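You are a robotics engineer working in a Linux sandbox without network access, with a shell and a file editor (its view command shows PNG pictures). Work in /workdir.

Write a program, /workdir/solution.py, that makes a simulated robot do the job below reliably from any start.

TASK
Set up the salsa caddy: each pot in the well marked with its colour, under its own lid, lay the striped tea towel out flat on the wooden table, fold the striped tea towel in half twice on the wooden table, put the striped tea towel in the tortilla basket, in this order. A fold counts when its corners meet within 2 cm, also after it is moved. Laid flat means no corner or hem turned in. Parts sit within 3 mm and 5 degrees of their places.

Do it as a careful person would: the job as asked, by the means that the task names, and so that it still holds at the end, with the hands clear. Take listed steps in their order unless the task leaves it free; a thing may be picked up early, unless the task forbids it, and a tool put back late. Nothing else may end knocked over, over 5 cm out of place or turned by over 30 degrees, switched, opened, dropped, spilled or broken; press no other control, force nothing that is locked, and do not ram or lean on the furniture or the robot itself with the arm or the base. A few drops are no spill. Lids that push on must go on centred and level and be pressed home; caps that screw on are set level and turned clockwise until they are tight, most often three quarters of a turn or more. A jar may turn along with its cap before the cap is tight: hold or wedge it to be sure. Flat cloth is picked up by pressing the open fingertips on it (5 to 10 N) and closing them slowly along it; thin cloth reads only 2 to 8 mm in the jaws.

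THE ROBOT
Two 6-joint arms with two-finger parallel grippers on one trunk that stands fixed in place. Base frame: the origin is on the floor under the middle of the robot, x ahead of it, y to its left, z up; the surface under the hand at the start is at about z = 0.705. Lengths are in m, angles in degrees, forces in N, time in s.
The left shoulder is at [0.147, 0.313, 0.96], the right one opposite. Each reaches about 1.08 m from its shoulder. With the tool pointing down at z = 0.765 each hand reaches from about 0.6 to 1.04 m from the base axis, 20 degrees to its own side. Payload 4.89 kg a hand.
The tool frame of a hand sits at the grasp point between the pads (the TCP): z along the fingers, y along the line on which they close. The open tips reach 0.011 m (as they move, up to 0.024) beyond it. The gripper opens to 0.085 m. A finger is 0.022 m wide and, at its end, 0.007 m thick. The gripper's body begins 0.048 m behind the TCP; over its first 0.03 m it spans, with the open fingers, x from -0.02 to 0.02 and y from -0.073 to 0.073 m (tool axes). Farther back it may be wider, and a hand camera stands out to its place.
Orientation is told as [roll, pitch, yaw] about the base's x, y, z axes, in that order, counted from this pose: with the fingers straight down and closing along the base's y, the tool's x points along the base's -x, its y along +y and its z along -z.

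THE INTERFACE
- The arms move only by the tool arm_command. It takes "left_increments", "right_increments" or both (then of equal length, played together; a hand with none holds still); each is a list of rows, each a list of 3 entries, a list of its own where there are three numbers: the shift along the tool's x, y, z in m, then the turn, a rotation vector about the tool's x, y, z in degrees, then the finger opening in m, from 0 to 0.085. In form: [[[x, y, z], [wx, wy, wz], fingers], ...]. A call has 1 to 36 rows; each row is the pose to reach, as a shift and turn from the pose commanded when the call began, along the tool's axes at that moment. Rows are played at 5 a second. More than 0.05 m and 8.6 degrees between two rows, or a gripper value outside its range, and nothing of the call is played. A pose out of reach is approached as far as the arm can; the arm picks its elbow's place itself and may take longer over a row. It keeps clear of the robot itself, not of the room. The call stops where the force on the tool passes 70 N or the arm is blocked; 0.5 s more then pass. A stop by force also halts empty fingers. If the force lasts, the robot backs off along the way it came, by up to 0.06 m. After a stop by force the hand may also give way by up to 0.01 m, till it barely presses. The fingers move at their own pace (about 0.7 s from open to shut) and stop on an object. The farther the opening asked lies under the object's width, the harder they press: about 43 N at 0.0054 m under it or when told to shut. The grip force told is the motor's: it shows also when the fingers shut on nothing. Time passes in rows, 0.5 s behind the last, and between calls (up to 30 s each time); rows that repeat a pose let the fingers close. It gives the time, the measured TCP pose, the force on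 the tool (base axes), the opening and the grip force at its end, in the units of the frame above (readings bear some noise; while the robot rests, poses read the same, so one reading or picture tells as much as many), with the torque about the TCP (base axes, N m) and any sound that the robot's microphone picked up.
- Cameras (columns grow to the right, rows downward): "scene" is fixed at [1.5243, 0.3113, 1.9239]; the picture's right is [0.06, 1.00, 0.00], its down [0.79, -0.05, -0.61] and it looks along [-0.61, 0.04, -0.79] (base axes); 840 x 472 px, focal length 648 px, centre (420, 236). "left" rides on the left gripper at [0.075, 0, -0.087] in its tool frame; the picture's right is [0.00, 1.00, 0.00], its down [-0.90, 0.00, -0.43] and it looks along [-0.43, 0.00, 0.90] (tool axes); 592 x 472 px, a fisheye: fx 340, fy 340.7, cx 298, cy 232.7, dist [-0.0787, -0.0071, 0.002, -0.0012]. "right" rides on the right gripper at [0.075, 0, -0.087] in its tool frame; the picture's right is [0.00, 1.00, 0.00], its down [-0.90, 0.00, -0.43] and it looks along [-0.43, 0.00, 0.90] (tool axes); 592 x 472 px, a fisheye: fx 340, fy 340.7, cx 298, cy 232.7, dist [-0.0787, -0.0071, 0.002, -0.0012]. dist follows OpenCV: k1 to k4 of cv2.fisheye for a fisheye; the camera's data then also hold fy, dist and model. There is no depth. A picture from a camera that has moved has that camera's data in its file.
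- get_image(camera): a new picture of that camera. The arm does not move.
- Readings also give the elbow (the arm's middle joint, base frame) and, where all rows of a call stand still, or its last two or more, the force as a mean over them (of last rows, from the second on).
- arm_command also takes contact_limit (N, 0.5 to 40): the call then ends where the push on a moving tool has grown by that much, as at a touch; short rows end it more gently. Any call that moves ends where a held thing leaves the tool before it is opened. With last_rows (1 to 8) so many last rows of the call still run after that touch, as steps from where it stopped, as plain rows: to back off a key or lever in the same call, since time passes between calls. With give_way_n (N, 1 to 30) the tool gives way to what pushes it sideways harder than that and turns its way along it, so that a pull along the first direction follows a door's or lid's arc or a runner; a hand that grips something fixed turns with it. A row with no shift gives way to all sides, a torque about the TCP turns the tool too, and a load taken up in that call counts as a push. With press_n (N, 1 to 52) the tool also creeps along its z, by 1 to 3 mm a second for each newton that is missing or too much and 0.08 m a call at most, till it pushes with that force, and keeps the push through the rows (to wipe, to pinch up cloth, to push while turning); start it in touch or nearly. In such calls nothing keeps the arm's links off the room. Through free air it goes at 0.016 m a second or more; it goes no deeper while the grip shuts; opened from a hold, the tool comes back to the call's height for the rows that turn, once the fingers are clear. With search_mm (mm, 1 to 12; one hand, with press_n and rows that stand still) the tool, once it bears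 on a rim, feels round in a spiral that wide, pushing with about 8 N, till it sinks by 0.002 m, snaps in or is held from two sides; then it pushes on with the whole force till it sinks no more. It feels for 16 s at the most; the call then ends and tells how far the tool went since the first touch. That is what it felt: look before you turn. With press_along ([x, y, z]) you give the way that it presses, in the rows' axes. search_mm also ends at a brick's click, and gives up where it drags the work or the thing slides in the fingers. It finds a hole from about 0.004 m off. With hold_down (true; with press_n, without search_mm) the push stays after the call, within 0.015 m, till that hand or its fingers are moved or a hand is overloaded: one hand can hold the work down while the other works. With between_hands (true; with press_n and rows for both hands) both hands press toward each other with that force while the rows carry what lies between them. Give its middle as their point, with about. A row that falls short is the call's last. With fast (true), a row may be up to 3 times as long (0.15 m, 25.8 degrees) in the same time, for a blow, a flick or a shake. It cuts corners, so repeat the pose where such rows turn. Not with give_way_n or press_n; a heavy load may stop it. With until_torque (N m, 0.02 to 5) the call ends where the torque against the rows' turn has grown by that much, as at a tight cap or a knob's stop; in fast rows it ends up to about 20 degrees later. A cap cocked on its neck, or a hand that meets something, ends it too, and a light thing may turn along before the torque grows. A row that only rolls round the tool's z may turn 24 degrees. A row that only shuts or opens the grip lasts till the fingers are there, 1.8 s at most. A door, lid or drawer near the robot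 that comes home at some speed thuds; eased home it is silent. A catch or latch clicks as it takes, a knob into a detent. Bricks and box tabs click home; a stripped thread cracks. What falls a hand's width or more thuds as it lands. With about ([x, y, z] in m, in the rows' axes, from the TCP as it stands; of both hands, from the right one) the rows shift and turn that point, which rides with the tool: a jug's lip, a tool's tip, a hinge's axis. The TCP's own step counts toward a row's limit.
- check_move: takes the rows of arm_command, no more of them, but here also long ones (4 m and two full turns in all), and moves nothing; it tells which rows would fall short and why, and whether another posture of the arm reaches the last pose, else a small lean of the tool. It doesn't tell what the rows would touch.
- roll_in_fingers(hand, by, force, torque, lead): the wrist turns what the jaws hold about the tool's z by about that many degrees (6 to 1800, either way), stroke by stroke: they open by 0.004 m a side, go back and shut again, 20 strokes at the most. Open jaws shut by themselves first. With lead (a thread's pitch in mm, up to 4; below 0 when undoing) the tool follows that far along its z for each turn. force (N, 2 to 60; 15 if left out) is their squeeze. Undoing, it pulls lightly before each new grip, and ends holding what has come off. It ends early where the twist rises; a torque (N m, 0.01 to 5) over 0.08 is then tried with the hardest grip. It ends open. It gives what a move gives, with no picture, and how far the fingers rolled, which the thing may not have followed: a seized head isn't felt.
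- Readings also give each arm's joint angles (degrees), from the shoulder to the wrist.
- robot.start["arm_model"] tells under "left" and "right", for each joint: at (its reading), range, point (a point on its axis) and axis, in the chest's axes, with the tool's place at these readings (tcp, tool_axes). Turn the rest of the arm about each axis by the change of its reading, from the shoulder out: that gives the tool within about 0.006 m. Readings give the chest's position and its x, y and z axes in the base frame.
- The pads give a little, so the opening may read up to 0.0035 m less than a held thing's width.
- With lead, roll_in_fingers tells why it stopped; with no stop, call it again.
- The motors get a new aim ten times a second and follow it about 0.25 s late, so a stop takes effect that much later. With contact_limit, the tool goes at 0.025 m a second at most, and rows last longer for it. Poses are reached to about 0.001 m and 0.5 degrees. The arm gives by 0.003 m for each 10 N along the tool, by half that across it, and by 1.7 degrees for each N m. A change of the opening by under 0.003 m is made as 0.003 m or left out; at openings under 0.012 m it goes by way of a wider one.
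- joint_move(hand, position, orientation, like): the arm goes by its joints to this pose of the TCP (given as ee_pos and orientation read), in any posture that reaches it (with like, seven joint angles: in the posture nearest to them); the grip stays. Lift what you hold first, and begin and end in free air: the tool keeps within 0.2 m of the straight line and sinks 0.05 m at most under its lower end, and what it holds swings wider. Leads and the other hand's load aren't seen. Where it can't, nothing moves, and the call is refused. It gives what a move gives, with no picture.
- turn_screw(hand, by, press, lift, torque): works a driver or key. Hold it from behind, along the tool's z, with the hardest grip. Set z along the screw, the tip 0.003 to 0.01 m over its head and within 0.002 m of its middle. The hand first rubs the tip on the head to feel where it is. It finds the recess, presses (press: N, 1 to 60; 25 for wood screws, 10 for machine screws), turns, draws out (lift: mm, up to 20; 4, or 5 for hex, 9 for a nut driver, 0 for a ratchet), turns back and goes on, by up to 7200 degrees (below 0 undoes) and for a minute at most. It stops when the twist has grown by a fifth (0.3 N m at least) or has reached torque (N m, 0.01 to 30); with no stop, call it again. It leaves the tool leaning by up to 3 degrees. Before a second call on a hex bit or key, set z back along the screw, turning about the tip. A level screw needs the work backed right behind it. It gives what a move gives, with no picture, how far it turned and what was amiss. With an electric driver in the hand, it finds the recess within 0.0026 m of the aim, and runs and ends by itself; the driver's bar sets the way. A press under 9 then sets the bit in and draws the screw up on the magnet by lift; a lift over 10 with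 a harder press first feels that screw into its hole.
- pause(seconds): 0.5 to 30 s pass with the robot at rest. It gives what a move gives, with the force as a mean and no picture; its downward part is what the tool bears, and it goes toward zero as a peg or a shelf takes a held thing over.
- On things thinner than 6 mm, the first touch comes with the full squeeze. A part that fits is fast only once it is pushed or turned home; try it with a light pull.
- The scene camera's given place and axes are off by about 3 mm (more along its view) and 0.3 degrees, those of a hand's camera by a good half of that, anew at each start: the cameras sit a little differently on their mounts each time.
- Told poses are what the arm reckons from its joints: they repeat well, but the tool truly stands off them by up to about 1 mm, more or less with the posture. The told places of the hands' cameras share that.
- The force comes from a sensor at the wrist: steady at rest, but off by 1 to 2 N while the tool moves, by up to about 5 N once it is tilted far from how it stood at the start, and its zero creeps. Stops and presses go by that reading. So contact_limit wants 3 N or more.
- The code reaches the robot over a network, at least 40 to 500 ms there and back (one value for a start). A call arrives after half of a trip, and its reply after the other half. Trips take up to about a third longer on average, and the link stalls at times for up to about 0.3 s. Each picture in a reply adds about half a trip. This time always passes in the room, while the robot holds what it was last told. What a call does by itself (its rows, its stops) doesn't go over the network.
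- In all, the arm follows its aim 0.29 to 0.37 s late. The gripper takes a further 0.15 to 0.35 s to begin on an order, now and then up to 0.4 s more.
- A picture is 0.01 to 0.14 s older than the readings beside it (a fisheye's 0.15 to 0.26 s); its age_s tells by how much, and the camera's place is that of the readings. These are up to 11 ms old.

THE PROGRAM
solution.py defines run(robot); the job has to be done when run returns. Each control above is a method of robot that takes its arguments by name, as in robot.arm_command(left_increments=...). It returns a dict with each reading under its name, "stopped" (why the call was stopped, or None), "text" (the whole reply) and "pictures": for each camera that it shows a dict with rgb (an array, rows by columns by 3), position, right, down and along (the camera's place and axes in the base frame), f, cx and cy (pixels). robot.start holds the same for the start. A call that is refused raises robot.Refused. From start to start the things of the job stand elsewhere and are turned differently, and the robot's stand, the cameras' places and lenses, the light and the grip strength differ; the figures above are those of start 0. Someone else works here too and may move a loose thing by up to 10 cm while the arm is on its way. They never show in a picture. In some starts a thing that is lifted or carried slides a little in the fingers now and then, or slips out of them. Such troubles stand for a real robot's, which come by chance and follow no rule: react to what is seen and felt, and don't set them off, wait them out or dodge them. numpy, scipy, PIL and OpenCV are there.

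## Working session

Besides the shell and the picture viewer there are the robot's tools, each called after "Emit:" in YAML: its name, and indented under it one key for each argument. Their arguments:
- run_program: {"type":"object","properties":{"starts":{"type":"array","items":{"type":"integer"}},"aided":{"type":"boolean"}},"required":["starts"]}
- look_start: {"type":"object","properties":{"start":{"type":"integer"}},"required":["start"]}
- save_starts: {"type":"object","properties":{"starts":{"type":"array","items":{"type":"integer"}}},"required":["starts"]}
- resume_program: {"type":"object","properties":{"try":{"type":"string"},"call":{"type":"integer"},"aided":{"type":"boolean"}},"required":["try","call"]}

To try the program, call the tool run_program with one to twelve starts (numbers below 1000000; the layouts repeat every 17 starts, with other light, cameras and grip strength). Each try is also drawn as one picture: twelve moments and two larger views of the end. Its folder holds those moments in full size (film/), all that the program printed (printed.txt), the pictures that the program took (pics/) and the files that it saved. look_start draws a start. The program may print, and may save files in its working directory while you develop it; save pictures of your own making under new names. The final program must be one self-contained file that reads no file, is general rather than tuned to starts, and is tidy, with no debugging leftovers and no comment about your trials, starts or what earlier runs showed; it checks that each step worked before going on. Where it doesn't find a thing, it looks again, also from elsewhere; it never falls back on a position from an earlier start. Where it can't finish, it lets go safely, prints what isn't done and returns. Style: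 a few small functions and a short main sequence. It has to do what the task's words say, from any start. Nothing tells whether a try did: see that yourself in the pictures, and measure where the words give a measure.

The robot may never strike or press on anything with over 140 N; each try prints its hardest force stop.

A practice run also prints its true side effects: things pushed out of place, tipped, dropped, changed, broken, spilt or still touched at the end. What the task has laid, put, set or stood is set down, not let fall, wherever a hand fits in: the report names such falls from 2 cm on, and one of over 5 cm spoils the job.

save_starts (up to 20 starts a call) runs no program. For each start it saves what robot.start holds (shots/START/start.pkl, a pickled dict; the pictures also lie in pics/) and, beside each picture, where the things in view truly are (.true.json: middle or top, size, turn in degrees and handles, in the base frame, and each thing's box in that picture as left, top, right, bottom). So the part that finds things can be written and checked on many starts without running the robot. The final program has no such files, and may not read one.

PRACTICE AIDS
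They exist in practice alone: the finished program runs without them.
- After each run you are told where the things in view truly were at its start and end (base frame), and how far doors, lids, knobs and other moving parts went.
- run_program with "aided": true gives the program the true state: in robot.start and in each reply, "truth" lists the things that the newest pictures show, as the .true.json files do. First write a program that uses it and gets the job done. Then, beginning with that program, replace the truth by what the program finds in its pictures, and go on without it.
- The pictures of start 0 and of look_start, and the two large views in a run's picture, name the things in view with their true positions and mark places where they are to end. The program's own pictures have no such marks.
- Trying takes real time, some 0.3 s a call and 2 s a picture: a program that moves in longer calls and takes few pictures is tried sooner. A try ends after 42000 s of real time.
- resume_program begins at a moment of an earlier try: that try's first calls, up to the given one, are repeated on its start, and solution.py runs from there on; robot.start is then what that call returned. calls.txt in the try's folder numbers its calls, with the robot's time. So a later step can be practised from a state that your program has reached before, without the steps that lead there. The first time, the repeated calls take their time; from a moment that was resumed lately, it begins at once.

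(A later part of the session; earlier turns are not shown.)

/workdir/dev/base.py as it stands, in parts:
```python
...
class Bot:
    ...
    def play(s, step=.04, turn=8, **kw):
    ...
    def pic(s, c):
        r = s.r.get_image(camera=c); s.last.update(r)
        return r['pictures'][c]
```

Emit:
run_program:
  starts: [0]
  aided: true

```text
start 0: the program ran to its end; ended at 24 s after 13 calls; force stops 0; side effects: taco towel is still touched; picture: runs/002_start0/film.png
truly, at the start (base frame, m): salsa pot middle [0.709, 0.655, 0.738], turned 2.0 degrees; salsa lid middle [0.626, 0.592, 0.728], turned -94.0 degrees; salsa pot middle [0.727, 0.568, 0.738], turned 96.0 degrees; salsa lid middle [0.638, 0.796, 0.728], turned -56.0 degrees; salsa pot middle [0.729, 0.808, 0.735], turned -21.0 degrees; salsa lid middle [0.632, 0.678, 0.728], turned -94.0 degrees; striped tea towel middle [0.561, 0.314, 0.73], its own corners [[0.536, 0.28, 0.706], [0.52, 0.426, 0.706], [0.589, 0.386, 0.706], [0.626, 0.153, 0.706]], 23% lying open; wooden table top [0.736, 0.014, 0.705], turned 0.0 degrees; tortilla basket top [0.87, 0.339, 0.709], turned -99.0 degrees; teal gym shorts middle [0.52, -0.133, 0.74], its own corners (two of the hem, then the upper outer ends) [[0.569, -0.144, 0.706], [0.564, -0.027, 0.706], [0.453, -0.014, 0.71], [0.43, -0.162, 0.707]], the middle of its top edge [0.499, -0.056, 0.706], 18% lying open; coffee mill crank middle [0.74, -0.187, 0.903], turned to 0.0 degrees (shut 0.0, open 360.0); coffee mill middle [0.74, -0.12, 0.788], turned -90.0 degrees; coffee mill drawer middle [0.718, -0.12, 0.737], slid to 0.0 (shut 0.0, open 0.075); salsa caddy middle [0.517, 0.67, 0.717], turned -90.0 degrees; coffee pad middle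 [0.85, -0.025, 0.723], turned 0.0 degrees; coffee pad middle [0.85, -0.025, 0.711], turned 0.0 degrees
truly, at the end (base frame, m): salsa pot middle [0.709, 0.655, 0.738], turned 2.0 degrees; salsa lid middle [0.626, 0.592, 0.728], turned -94.0 degrees; salsa pot middle [0.727, 0.568, 0.738], turned 96.0 degrees; salsa lid middle [0.638, 0.796, 0.728], turned -56.0 degrees; salsa pot middle [0.729, 0.808, 0.735], turned -21.0 degrees; salsa lid middle [0.632, 0.678, 0.728], turned -94.0 degrees; striped tea towel middle [0.553, 0.228, 0.881], its own corners [[0.558, 0.188, 0.88], [0.527, 0.308, 0.708], [0.689, 0.248, 0.726], [0.576, 0.203, 1.093]], 14% lying open; wooden table top [0.736, 0.014, 0.705], turned 0.0 degrees; tortilla basket top [0.87, 0.339, 0.709], turned -99.0 degrees; salsa caddy middle [0.517, 0.67, 0.717], turned -90.0 degrees; salsa pot board middle [0.68, 0.675, 0.709], turned -94.0 degrees
truly, parts that move: coffee mill crank turns from 0 (shut) to 360 (open) degrees: 0 at the start, 0 to 0 on the way, 0 at the end; coffee mill drawer slides from 0 (shut) to 75 (open) mm: 0 at the start, 0 to 0 on the way, 0 at the end
0, 102.3, 123.2, 90.0, -37.9]
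left_elbow: [0.1839, 0.5079, 1.3569]
right_ee_pos: [0.6161, 0.1756, 0.7318]
right_orientation: [0.3, 0.1, 0.2]
right_ft_force: [-1.1, 1.5, 7.7]
right_mean force: [-0.55, 1.33, 6.96]
right_moment: [0.01, -0.01, 0.01]
right_opening: 0.0025
right_grasp_force: 14.9
right_joint angles: [37.4, 59.7, 0.0, 61.2, 120.9, 89.7, 37.3]
right_elbow: [0.3469, -0.1909, 1.1751]
right joints allow a turn about the tool's z of: [130.0, -210.0]
chest position: [-0.0002, -0.0001, 0.9601]
chest axes: [[1.0, 0.0, 0.0002], [0.0, 1.0, 0.0], [-0.0002, 0.0, 1.0]]
t=22.1 real=26.9 left aim=[0.5 0.7 1. ] at=[0.5003, 0.7001, 0.9996] o=[-70.0, 0.0, 0.2] F=[0.6, -0.3, -1.5] open=0.0853 g=0.0 stop=None pics=[]
t=22.1 real=26.9 right aim=[0.56 0.22 1.3 ] at=[0.567, 0.2212, 1.132] o=[0.3, -0.2, 0.1] F=[-0.1, 0.1, -0.5] open=0.0025 g=13.9 stop=None pics=[]
[{'name': 'salsa pot', 'centre': [0.709, 0.655, 0.738], 'size': [0.054, 0.054, 0.048], 'yaw': 2.0, 'tilt': 0, 'foot_top_z': [0.714, 0.762]}, {'name': 'salsa lid', 'centre': [0.626, 0.592, 0.728], 'size': [0.054, 0.054, 0.029], 'yaw': -94.0, 'tilt': 0, 'foot_top_z': [0.714, 0.743]}, {'name': 'salsa pot', 'centre': [0.727, 0.568, 0.738], 'size': [0.054, 0.054, 0.048], 'yaw': 96.0, 'tilt': 0, 'foot_top_z': [0.714, 0.762]}, {'name': 'salsa lid', 'centre': [0.638, 0.796, 0.728], 'size': [0.054, 0.054, 0.029], 'yaw': -56.0, 'tilt': 0, 'foot_top_z': [0.714, 0.743]}, {'name': 'salsa pot', 'centre': [0.729, 0.808, 0.735], 'size': [0.054, 0.054, 0.048], 'yaw': -21.0, 'tilt': 15, 'foot_top_z': [0.703, 0.767]}, {'name': 'salsa lid', 'centre': [0.632, 0.678, 0.728], 'size': [0.054, 0.054, 0.029], 'yaw': -94.0, 'tilt': 0, 'foot_top_z': [0.714, 0.743]}, {'name': 'striped tea towel', 'centre': [0.555, 0.227, 0.88], 'corners': [[0.483, 0.308, 0.766], [0.471, 0.18, 0.864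], [0.631, 0.184, 0.708], [0.693, 0.225, 0.727]], 'top_z': 1.117, 'own_corners': [[0.561, 0.181, 0.882], [0.528, 0.308, 0.708], [0.693, 0.225, 0.727], [0.576, 0.203, 1.093]], 'lies_open': 0.13}, {'name': 'wooden table', 'top': [0.736, 0.014, 0.705], 'size': [0.7, 2.319], 'yaw': 0.0}, {'name': 'tortilla basket', 'top': [0.87, 0.339, 0.709], 'size': [0.278, 0.214], 'yaw': -99.0}, {'name': 'salsa caddy', 'centre': [0.517, 0.67, 0.717], 'size': [0.215, 0.094, 0.024], 'yaw': -90.0, 'tilt': 0, 'foot_top_z': [0.705, 0.729]}, {'name': 'salsa pot board', 'centre': [0.68, 0.675, 0.709], 'size': [0.245, 0.18, 0.009], 'yaw': -94.0, 'tilt': 0, 'foot_top_z': [0.705, 0.714]}]
```

```bash
cd /workdir; ls -R runs/002_start0; cat runs/002_start0/printed.txt | cut -c1-260 | head -90; cat runs/002_start0/calls.txt | cut -c1-200
```

```text
runs/002_start0:
calls.txt
film
film.png
pics
printed.txt
solution.py

runs/002_start0/film:
00_0s.png
01_0s.png
02_5s.png
03_5s.png
04_5s.png
05_18s.png
06_18s.png
07_23s.png
08_23s.png
09_23s.png
10_24s.png
11_24s.png

runs/002_start0/pics:
000_left.json
000_left.png
000_right.json
000_right.png
000_scene.json
000_scene.png
002_left.json
002_left.png
003_right.json
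003_right.png
006_right.json
006_right.png
011_right.json
011_right.png
013_right.json
013_right.png
014_left.json
014_left.png
015_scene.json
015_scene.png
/workdir/runs/002_start0 ['.link', 'solution.py', 'printed.txt', 'pics']
<class 'list'> [{'name': 'salsa pot', 'centre': [0.709, 0.655, 0.738], 'size': [0.054, 0.054, 0.048], 'yaw': 2.0, 'tilt': 0, 'foot_top_z': [0.714, 0.762]}, {'name': 'salsa lid', 'centre': [0.626, 0.592, 0.728], 'size': [0.054, 0.054, 0.029], 'yaw': -94.0, 'til
t=2.6 real=5.8 left aim=[0.6  0.67 0.9 ] at=[0.6, 0.6701, 0.8997] o=[0.0, 0.0, 0.0] F=[-0.2, 0.7, -0.4] open=0.0853 g=0.1 stop=None pics=[]
t=2.6 real=5.8 right aim=[0.56 0.31 0.88] at=[0.5598, 0.3101, 0.8799] o=[0.0, -0.1, 0.0] F=[0.1, 0.0, -0.2] open=0.0853 g=0.1 stop=None pics=[]
t: 2.6
left_ee_pos: [0.6, 0.6701, 0.8997]
left_orientation: [0.0, 0.0, 0.0]
left_ft_force: [-0.2, 0.7, -0.4]
left_moment: [-0.1, 0.0, 0.02]
left_opening: 0.0853
left_grasp_force: 0.1
left_joint angles: [-37.9, 20.9, 0.0, 102.3, 123.2, 90.0, -37.8]
left_elbow: [0.1839, 0.5079, 1.3569]
right_ee_pos: [0.5598, 0.3101, 0.8799]
right_orientation: [0.0, -0.1, 0.0]
right_ft_force: [0.1, 0.0, -0.2]
right_moment: [0.0, 0.0, 0.0]
right_opening: 0.0853
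right_grasp_force: 0.1
right_joint angles: [46.9, 64.3, 0.0, 29.0, 93.3, 90.1, 46.9]
right_elbow: [0.3172, -0.1349, 1.144]
left joints allow a turn about the tool's z of: [130.0, -210.0]
right joints allow a turn about the tool's z of: [120.0, -220.0]
chest position: [0.0, 0.0, 0.9601]
chest axes: [[1.0, 0.0001, 0.0], [-0.0001, 1.0, 0.0], [0.0, 0.0, 1.0]]
dict_keys(['stopped', 'text', 't', 'left_ee_pos', 'left_orientation', 'left_ft_force', 'left_moment', 'left_opening', 'left_grasp_force', 'left_joint angles', 'left_elbow', 'right_ee_pos', 'right_orientation', 'right_ft_force', 'right_moment', 'right_opening',
pic 3.055786609649658
pic 3.0440449714660645
taken
t=5.3 real=5.2 right aim=[0.6  0.19 0.8 ] at=[0.6002, 0.1901, 0.8002] o=[0.1, 0.0, 0.1] F=[-0.3, 0.7, 0.0] open=0.04 g=0.0 stop=None pics=[]
t=7.1 real=4.7 right aim=[0.615 0.175 0.74 ] at=[0.6149, 0.1754, 0.7403] o=[0.0, 0.0, 0.1] F=[-0.4, 0.4, 0.0] open=0.04 g=0.1 stop=None pics=[]
t=8.9 real=8.8 right aim=[0.615 0.175 0.7  ] at=[0.6156, 0.1752, 0.7306] o=[0.1, 0.0, 0.1] F=[-0.2, -0.4, 1.3] open=0.04 g=0.2 stop=stopped in row 5 (right hand): the force on the tool changed by as much as was asked; the commanded pose now lies on the row's l
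t: 8.9
left_ee_pos: [0.5998, 0.67, 0.8998]
left_orientation: [0.0, 0.0, 0.0]
left_ft_force: [-0.5, 0.9, -0.4]
left_moment: [-0.12, -0.07, 0.02]
left_opening: 0.0853
left_grasp_force: 0.1
left_joint angles: [-37.9, 20.9, 0.0, 102.3, 123.2, 90.0, -37.9]
left_elbow: [0.1839, 0.5079, 1.3569]
right_ee_pos: [0.6156, 0.1752, 0.7306]
right_orientation: [0.1, 0.0, 0.1]
right_ft_force: [-0.2, -0.4, 1.3]
right_moment: [0.06, 0.0, -0.01]
right_opening: 0.04
right_grasp_force: 0.2
right_joint angles: [37.5, 59.6, 0.0, 61.4, 121.2, 89.9, 37.4]
right_elbow: [0.3469, -0.1909, 1.1751]
right joints allow a turn about the tool's z of: [130.0, -210.0]
chest position: [0.0, -0.0001, 0.9601]
chest axes: [[1.0, 0.0, 0.0], [0.0, 1.0, 0.0], [0.0, 0.0, 1.0]]
stopped in row 5 (right hand): the force on the tool changed by as much as was asked; the commanded pose now lies on the row's line, as far along as the tool got
t=18.4 real=67.4 right aim=[0.6156 0.1752 0.7306] at=[0.6161, 0.1756, 0.7318] o=[0.3, 0.1, 0.2] F=[-1.1, 1.5, 7.7] open=0.0025 g=14.9 stop=None pics=[]
t: 18.4
left_ee_pos: [0.5997, 0.67, 0.8999]
left_orientation: [0.0, 0.0, 0.0]
left_ft_force: [-0.4, 0.7, -0.2]
left_mean force: [-0.42, 0.78, -0.26]
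left_moment: [-0.1, -0.05, 0.01]
left_opening: 0.0853
left_grasp_force: 0.1
left_joint angles: [-37.9, 20.9, 0.0, 102.3, 123.2, 90.0, -37.9]
left_elbow: [0.1839, 0.5079, 1.3569]
right_ee_pos: [0.6161, 0.1756, 0.7318]
right_orientation: [0.3, 0.1, 0.2]
right_ft_force: [-1.1, 1.5, 7.7]
right_mean force: [-0.55, 1.33, 6.96]
right_moment: [0.01, -0.01, 0.01]
right_opening: 0.0025
right_grasp_force: 14.9
right_joint angles: [37.4, 59.7, 0.0, 61.2, 120.9, 89.7, 37.3]
right_elbow: [0.3469, -0.1909, 1.1751]
right joints allow a turn about the tool's z of: [130.0, -210.0]
chest position: [-0.0002, -0.0001, 0.9601]
chest axes: [[1.0, 0.0, 0.0002], [0.0, 1.0, 0.0], [-0.0002, 0.0, 1.0]]
t=22.1 real=26.9 left aim=[0.5 0.7 1. ] at=[0.5003, 0.7001, 0.9996] o=[-70.0, 0.0, 0.2] F=[0.6, -0.3, -1.5] open=0.0853 g=0.0 stop=None pics=[]
t=22.1 real=26.9 right aim=[0.56 0.22 1.3 ] at=[0.567, 0.2212, 1.132] o=[0.3, -0.2, 0.1] F=[-0.1, 0.1, -0.5] open=0.0025 g=13.9 stop=None pics=[]
[{'name': 'salsa pot', 'centre': [0.709, 0.655, 0.738], 'size': [0.054, 0.054, 0.048], 'yaw': 2.0, 'tilt': 0, 'foot_top_z': [0.714, 0.762]}, {'name': 'salsa lid', 'centre': [0.626, 0.592, 0.728], 'size': [0.054, 0.054, 0.029], 'yaw': -94.0, 'tilt': 0, 'foot_to
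1 2.6 s arm_command
2 2.9 s get_image
3 3.4 s get_image
4 5.3 s arm_command
5 5.6 s get_image
6 7.1 s arm_command
7 8.9 s arm_command
8 18.4 s arm_command
9 18.7 s get_image
10 22.1 s arm_command
11 22.4 s get_image
12 22.8 s get_image
13 23.3 s get_image
```

View /workdir/runs/002_start0/film.png

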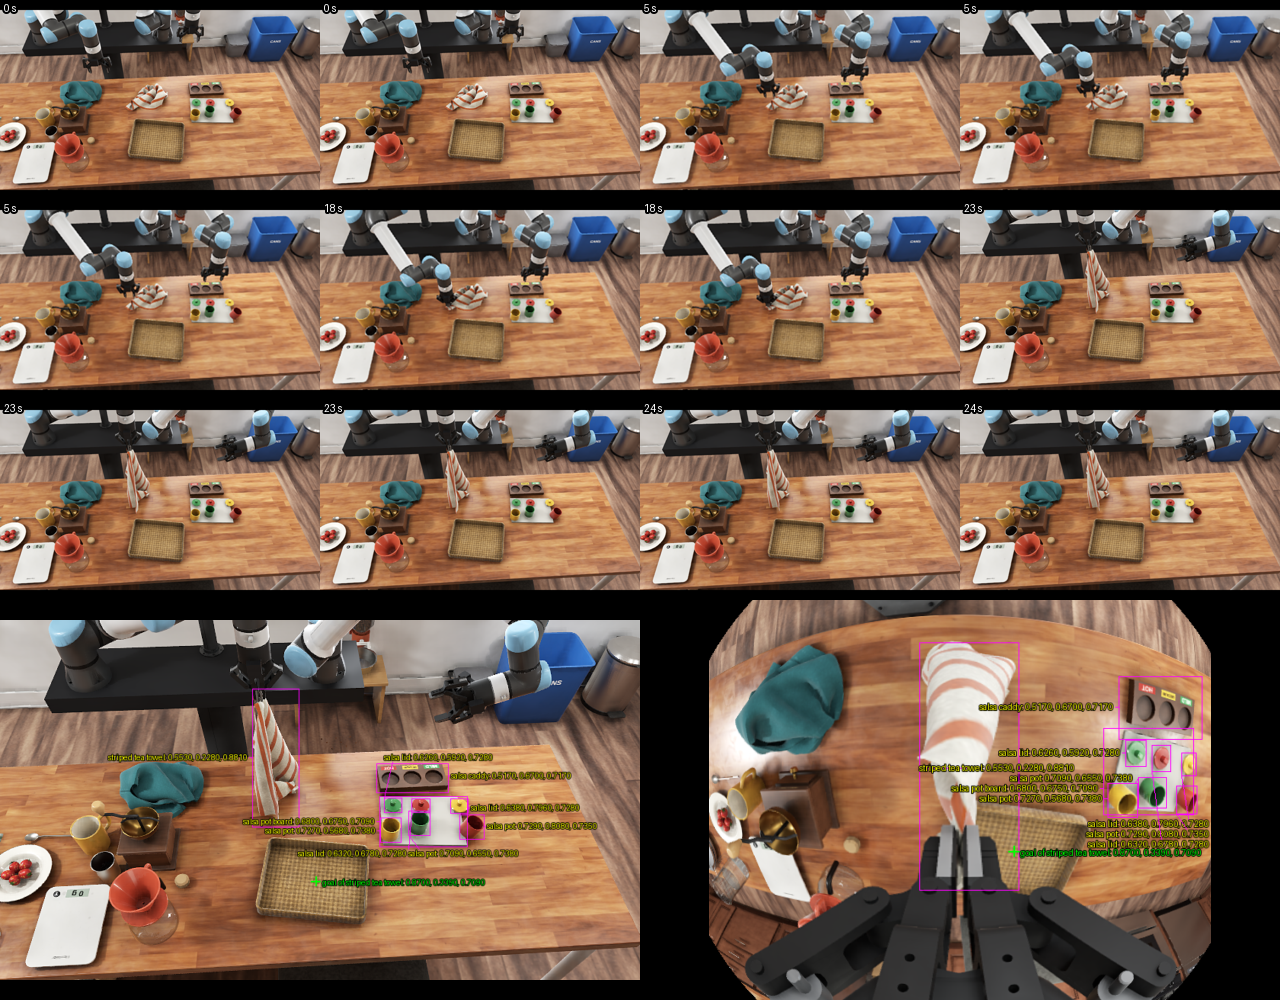

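```bash
cd /workdir; python3 -c "
import cv2,numpy as np
d='runs/002_start0/pics/'
a=[cv2.imread(d+n+'.png') for n in ['002_left','003_right','006_right','011_right','013_right','014_left']]
cv2.imwrite('viz/a.png',np.vstack([np.hstack(a[:3]),np.hstack(a[3:])]))
"
```

```text
(no output)
```

View /workdir/viz/a.png

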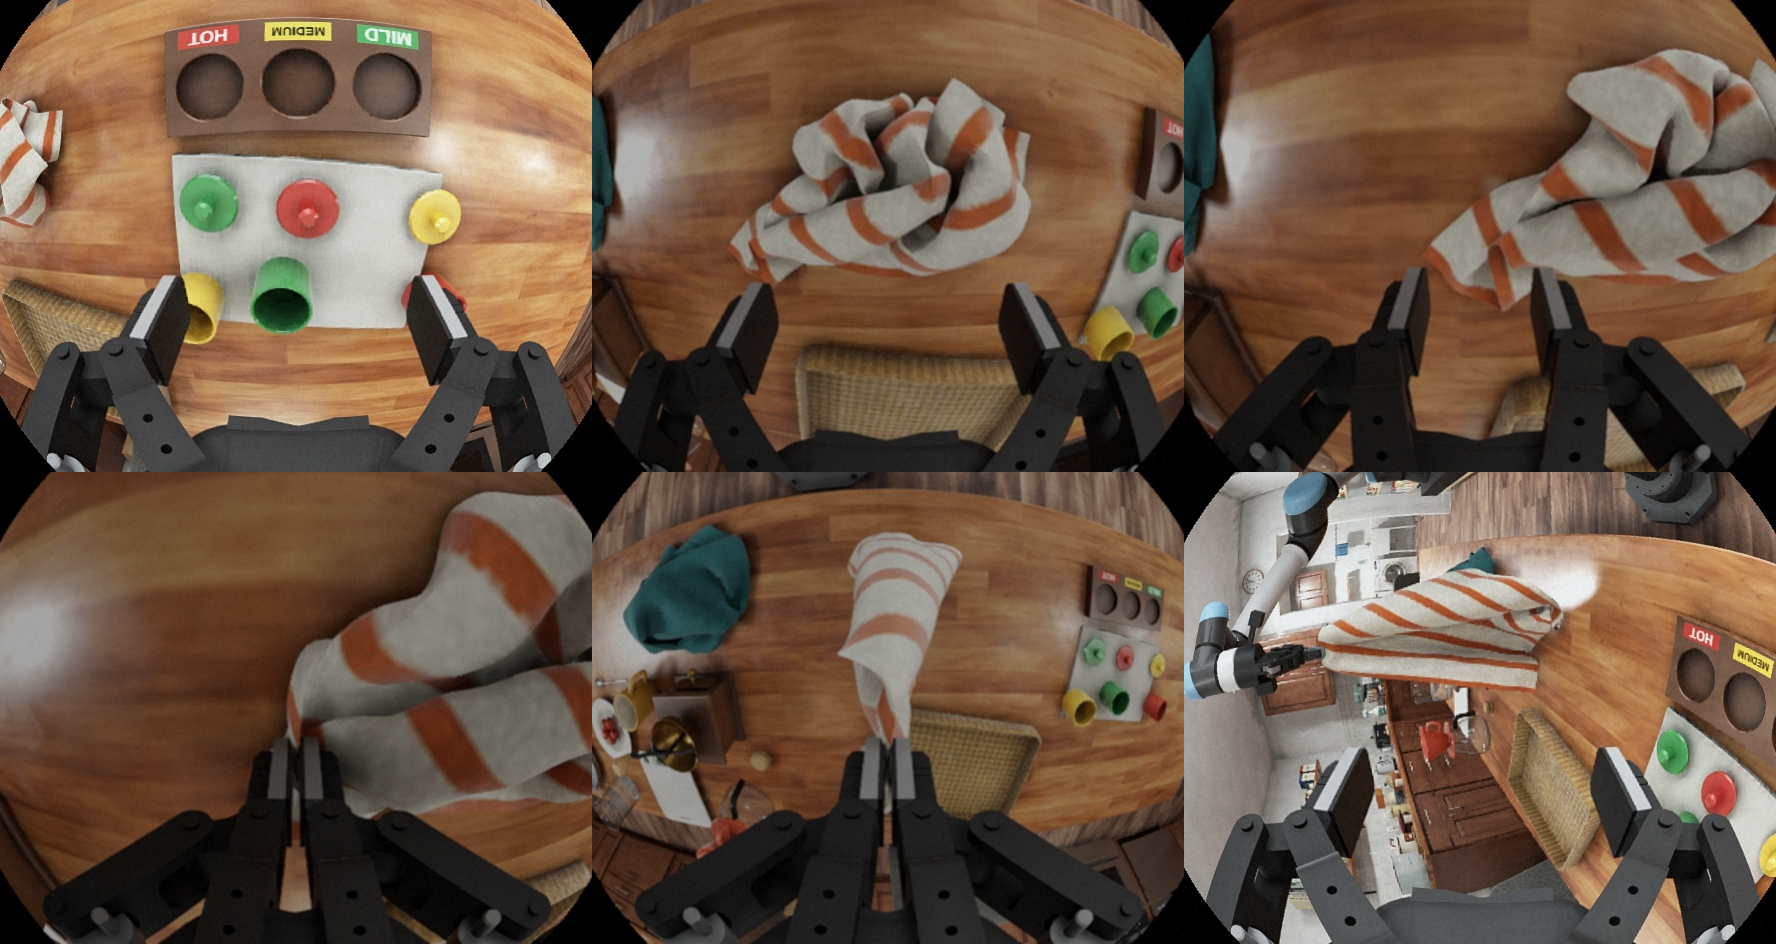

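```bash
cd /workdir; which gcc g++ cc clang; pip list 2>/dev/null | head -40; cat > dev/kin.py <<'E'
import numpy as np, pickle
from scipy.spatial.transform import Rotation as Rot
from scipy.optimize import least_squares
DOWN = np.diag([-1.0, 1.0, -1.0])
def ori(roll=0, pitch=0, yaw=0):
    return Rot.from_euler('xyz', [roll, pitch, yaw], degrees=True).as_matrix() @ DOWN
S = pickle.load(open('/workdir/shots/0/start.pkl', 'rb'))
M = S['arm_model']; CH = np.array(S['chest position'])
IDX = [0, 1, 3, 4, 5, 6]
def fk(h, q):
    m = M[h]; R = np.eye(3); t = np.zeros(3); pts = []
    for i, a in zip(IDX, q):
        p = np.array(m['point'][i]); ax = np.array(m['axis'][i])
        pts.append(R @ p + t + CH)
        r = Rot.from_rotvec(ax * np.radians(a - m['at'][i])).as_matrix()
        t = t + R @ (p - r @ p); R = R @ r
    return R @ np.array(m['tcp']) + t + CH, R @ np.array(m['tool_axes']).T, np.array(pts)
def ik(h, p, R, q0=None):
    m = M[h]; q0 = np.array([m['at'][i] for i in IDX]) if q0 is None else q0
    lo = np.array([m['range'][i][0] for i in IDX]); hi = np.array([m['range'][i][1] for i in IDX])
    def f(q):
        a, A, _ = fk(h, q)
        return np.r_[a - p, .3 * Rot.from_matrix(A.T @ R).as_rotvec()]
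    r = least_squares(f, np.clip(q0, lo + .01, hi - .01), bounds=(lo, hi))
    return r.x, np.linalg.norm(r.fun)
if __name__ == '__main__':
    np.set_printoptions(precision=3, suppress=True)
    print(fk('right', [37.4, 59.7, 61.2, 120.9, 89.7, 37.3]))
    for h, p, o in [('right', [.567, .221, 1.132], (0, 0, 0)), ('right', [.55, .1, 1.25], (45, 0, 0)), ('right', [.55, .1, 1.25], (0, 0, 0)),('right', [.55, .1, 1.25], (60, 0, 0)),
                    ('left', [.55, .3, 1.25], (0, 0, 0)), ('left', [.96, .19, .74], (0, 0, 0)), ('left', [.96, .19, .74], (0, -20, 0)), ('left', [.25, .4, .8], (0, 0, 0)),('left', [.3, .35, 1.0], (0, 0, 0)), ('right', [.25, -.05, .8], (0, 0, 0)), ('left', [.467, .45, .76], (0, 0, 0))]:
        q, e = ik(h, np.array(p), ori(*o)); print(h, p, o, q, round(e, 4))
E
python3 dev/kin.py
```

```text
(array([0.616, 0.175, 0.731]), array([[-1.   , -0.002, -0.003],
       [-0.002,  1.   ,  0.004],
       [ 0.003,  0.004, -1.   ]]), array([[ 0.06 , -0.42 ,  0.96 ],
       [-0.024, -0.311,  0.96 ],
       [ 0.347, -0.192,  1.175],
       [ 0.614,  0.013,  0.973],
       [ 0.537,  0.114,  0.973],
       [ 0.616,  0.175,  0.873]]))
right [0.567, 0.221, 1.132] (0, 0, 0) [42.214 58.66   2.    60.821 89.979 42.207] 0.0013
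right [0.55, 0.1, 1.25] (45, 0, 0) [ 22.592  13.787  74.402 109.201  49.243  30.466] 0.0
right [0.55, 0.1, 1.25] (0, 0, 0) [35.902 38.409 21.107 59.517 90.001 35.895] 0.0
right [0.55, 0.1, 1.25] (60, 0, 0) [ 19.012  12.091  85.801 127.32   35.036  34.562] 0.0
left [0.55, 0.3, 1.25] (0, 0, 0) [-1.645  1.246 72.902 74.149 89.998 -1.647] 0.0
left [0.96, 0.19, 0.74] (0, 0, 0) [ 6.02  87.535  2.    89.777 89.963  6.019] 0.002
left [0.96, 0.19, 0.74] (0, -20, 0) [  6.639  68.798  48.6   137.276  92.262   6.241] 0.0
left [0.25, 0.4, 0.8] (0, 0, 0) [-33.731 -32.714 164.    129.13   91.087 -33.712] 0.0217
left [0.3, 0.35, 1.0] (0, 0, 0) [-16.167 -41.052 136.696  95.644  89.998 -16.169] 0.0
right [0.25, -0.05, 0.8] (0, 0, 0) [ 44.039  12.    136.384 148.385  90.001  44.032] 0.0
left [0.467, 0.45, 0.76] (0, 0, 0) [-23.39   18.339 138.893 157.233  89.998 -23.392] 0.0which: no gcc in (/usr/local/sbin:/usr/local/bin:/usr/sbin:/usr/bin:/sbin:/bin)
which: no g++ in (/usr/local/sbin:/usr/local/bin:/usr/sbin:/usr/bin:/sbin:/bin)
which: no cc in (/usr/local/sbin:/usr/local/bin:/usr/sbin:/usr/bin:/sbin:/bin)
which: no clang in (/usr/local/sbin:/usr/local/bin:/usr/sbin:/usr/bin:/sbin:/bin)
```

```bash
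cd /workdir; cat >> dev/base.py <<'E'
    def towel(s):
        for t in s.last['truth']:
            if 'towel' in t['name']:
                c = np.array(t['own_corners'])
                print('   TOWEL', c.tolist(), 'sides', np.round(np.linalg.norm(c - np.roll(c, -1, 0), axis=1), 3), 'open', t['lies_open'], 'top', t['top_z'])
                return c
    def thing(s, n):
        return [t for t in s.r.start['truth'] if t['name'] == n][0]
    def pinch(s, h, xy, yaw, w=.04, n=3, force=7):
        R = ori(0, 0, yaw)
        s.play(**{h: [([*xy, .80], R, w), ([*xy, .737], R, w)]})
        s.play(**{h: [(None, None, w)] * 3 + [(None, None, x) for x in np.linspace(w, 0, n + 1)[1:]]}, press_n=force)
def fold90(a):
    return (a + 90) % 180 - 90
E
sed -i 's/ pics={list(r.get(.pictures.,{}))}//; s/stop={r\[.stopped.\]}/stop={str(r["stopped"])[:60]}/' dev/base.py
cat > dev/e2.py <<'E'
def run(robot):
    b = Bot(robot); print(time.strftime('%X'))
    tx, ty, _ = b.thing('wooden table')['top']; ex = tx - .35; my = ty + .26; mx = ex + .15
    c = b.towel()
    d = c.mean(0)[:2] - c[3, :2]; d /= np.linalg.norm(d)
    b.pinch('right', c[3, :2] + .018 * d, 70)
    p = b.cmd['right'][0]
    b.play(right=[(p + [0, 0, .1], None, 0), ([mx, my, 1.27], ori(45, 0, 0) @ Rot.from_euler('z', -70, degrees=True).as_matrix(), 0)] + [(None, None, 0)] * 3,
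           left=[([mx - .05, my + .42, .98], ori(-70, 0, 0), .085)])
    b.pic('left'); c = b.towel()
    Rr = b.cmd['right'][1]
    b.play(right=[([mx, my + .05, 1.23], None, 0), ([mx, my - .12, 1.0], None, 0)] + [(None, None, 0)] * 2, left=[([mx, my + .22, .90], ori(0, 0, 0), .085)], step=.025)
    b.pic('left'); c = b.towel()
    d = b.cmd['right'][0][:2] - c[1, :2]; d /= np.linalg.norm(d)
    b.pinch('left', c[1, :2] + .018 * d, -70)
    p = b.cmd['left'][0]
    b.play(left=[(p + [0, 0, .05], None, 0), ([mx, my + .21, 1.02], ori(-45, 0, 0) @ Rot.from_euler('z', 70, degrees=True).as_matrix(), 0)] + [(None, None, 0)] * 2,
           right=[([mx, my - .2, 1.0], None, 0), ([mx, my - .235, 1.02], None, 0)], step=.03)
    b.pic('scene'); c = b.towel()
    b.play(left=[([mx, my + .24, 1.02], None, 0)] + [(None, None, 0)] * 2, step=.01)
    b.pic('scene'); b.pic('left'); c = b.towel()
    b.play(left=[([ex + .02, my + .24, .97], None, 0), ([ex + .27, my + .24, .76], None, 0)], right=[([ex + .02, my - .235, .97], None, 0), ([ex + .27, my - .235, .76], None, 0)], step=.025)
    b.pic('scene'); c = b.towel(); print(time.strftime('%X'))
E
cat dev/base.py dev/e2.py > solution.py; python3 -c "import solution"
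```

```text
(no output)
```

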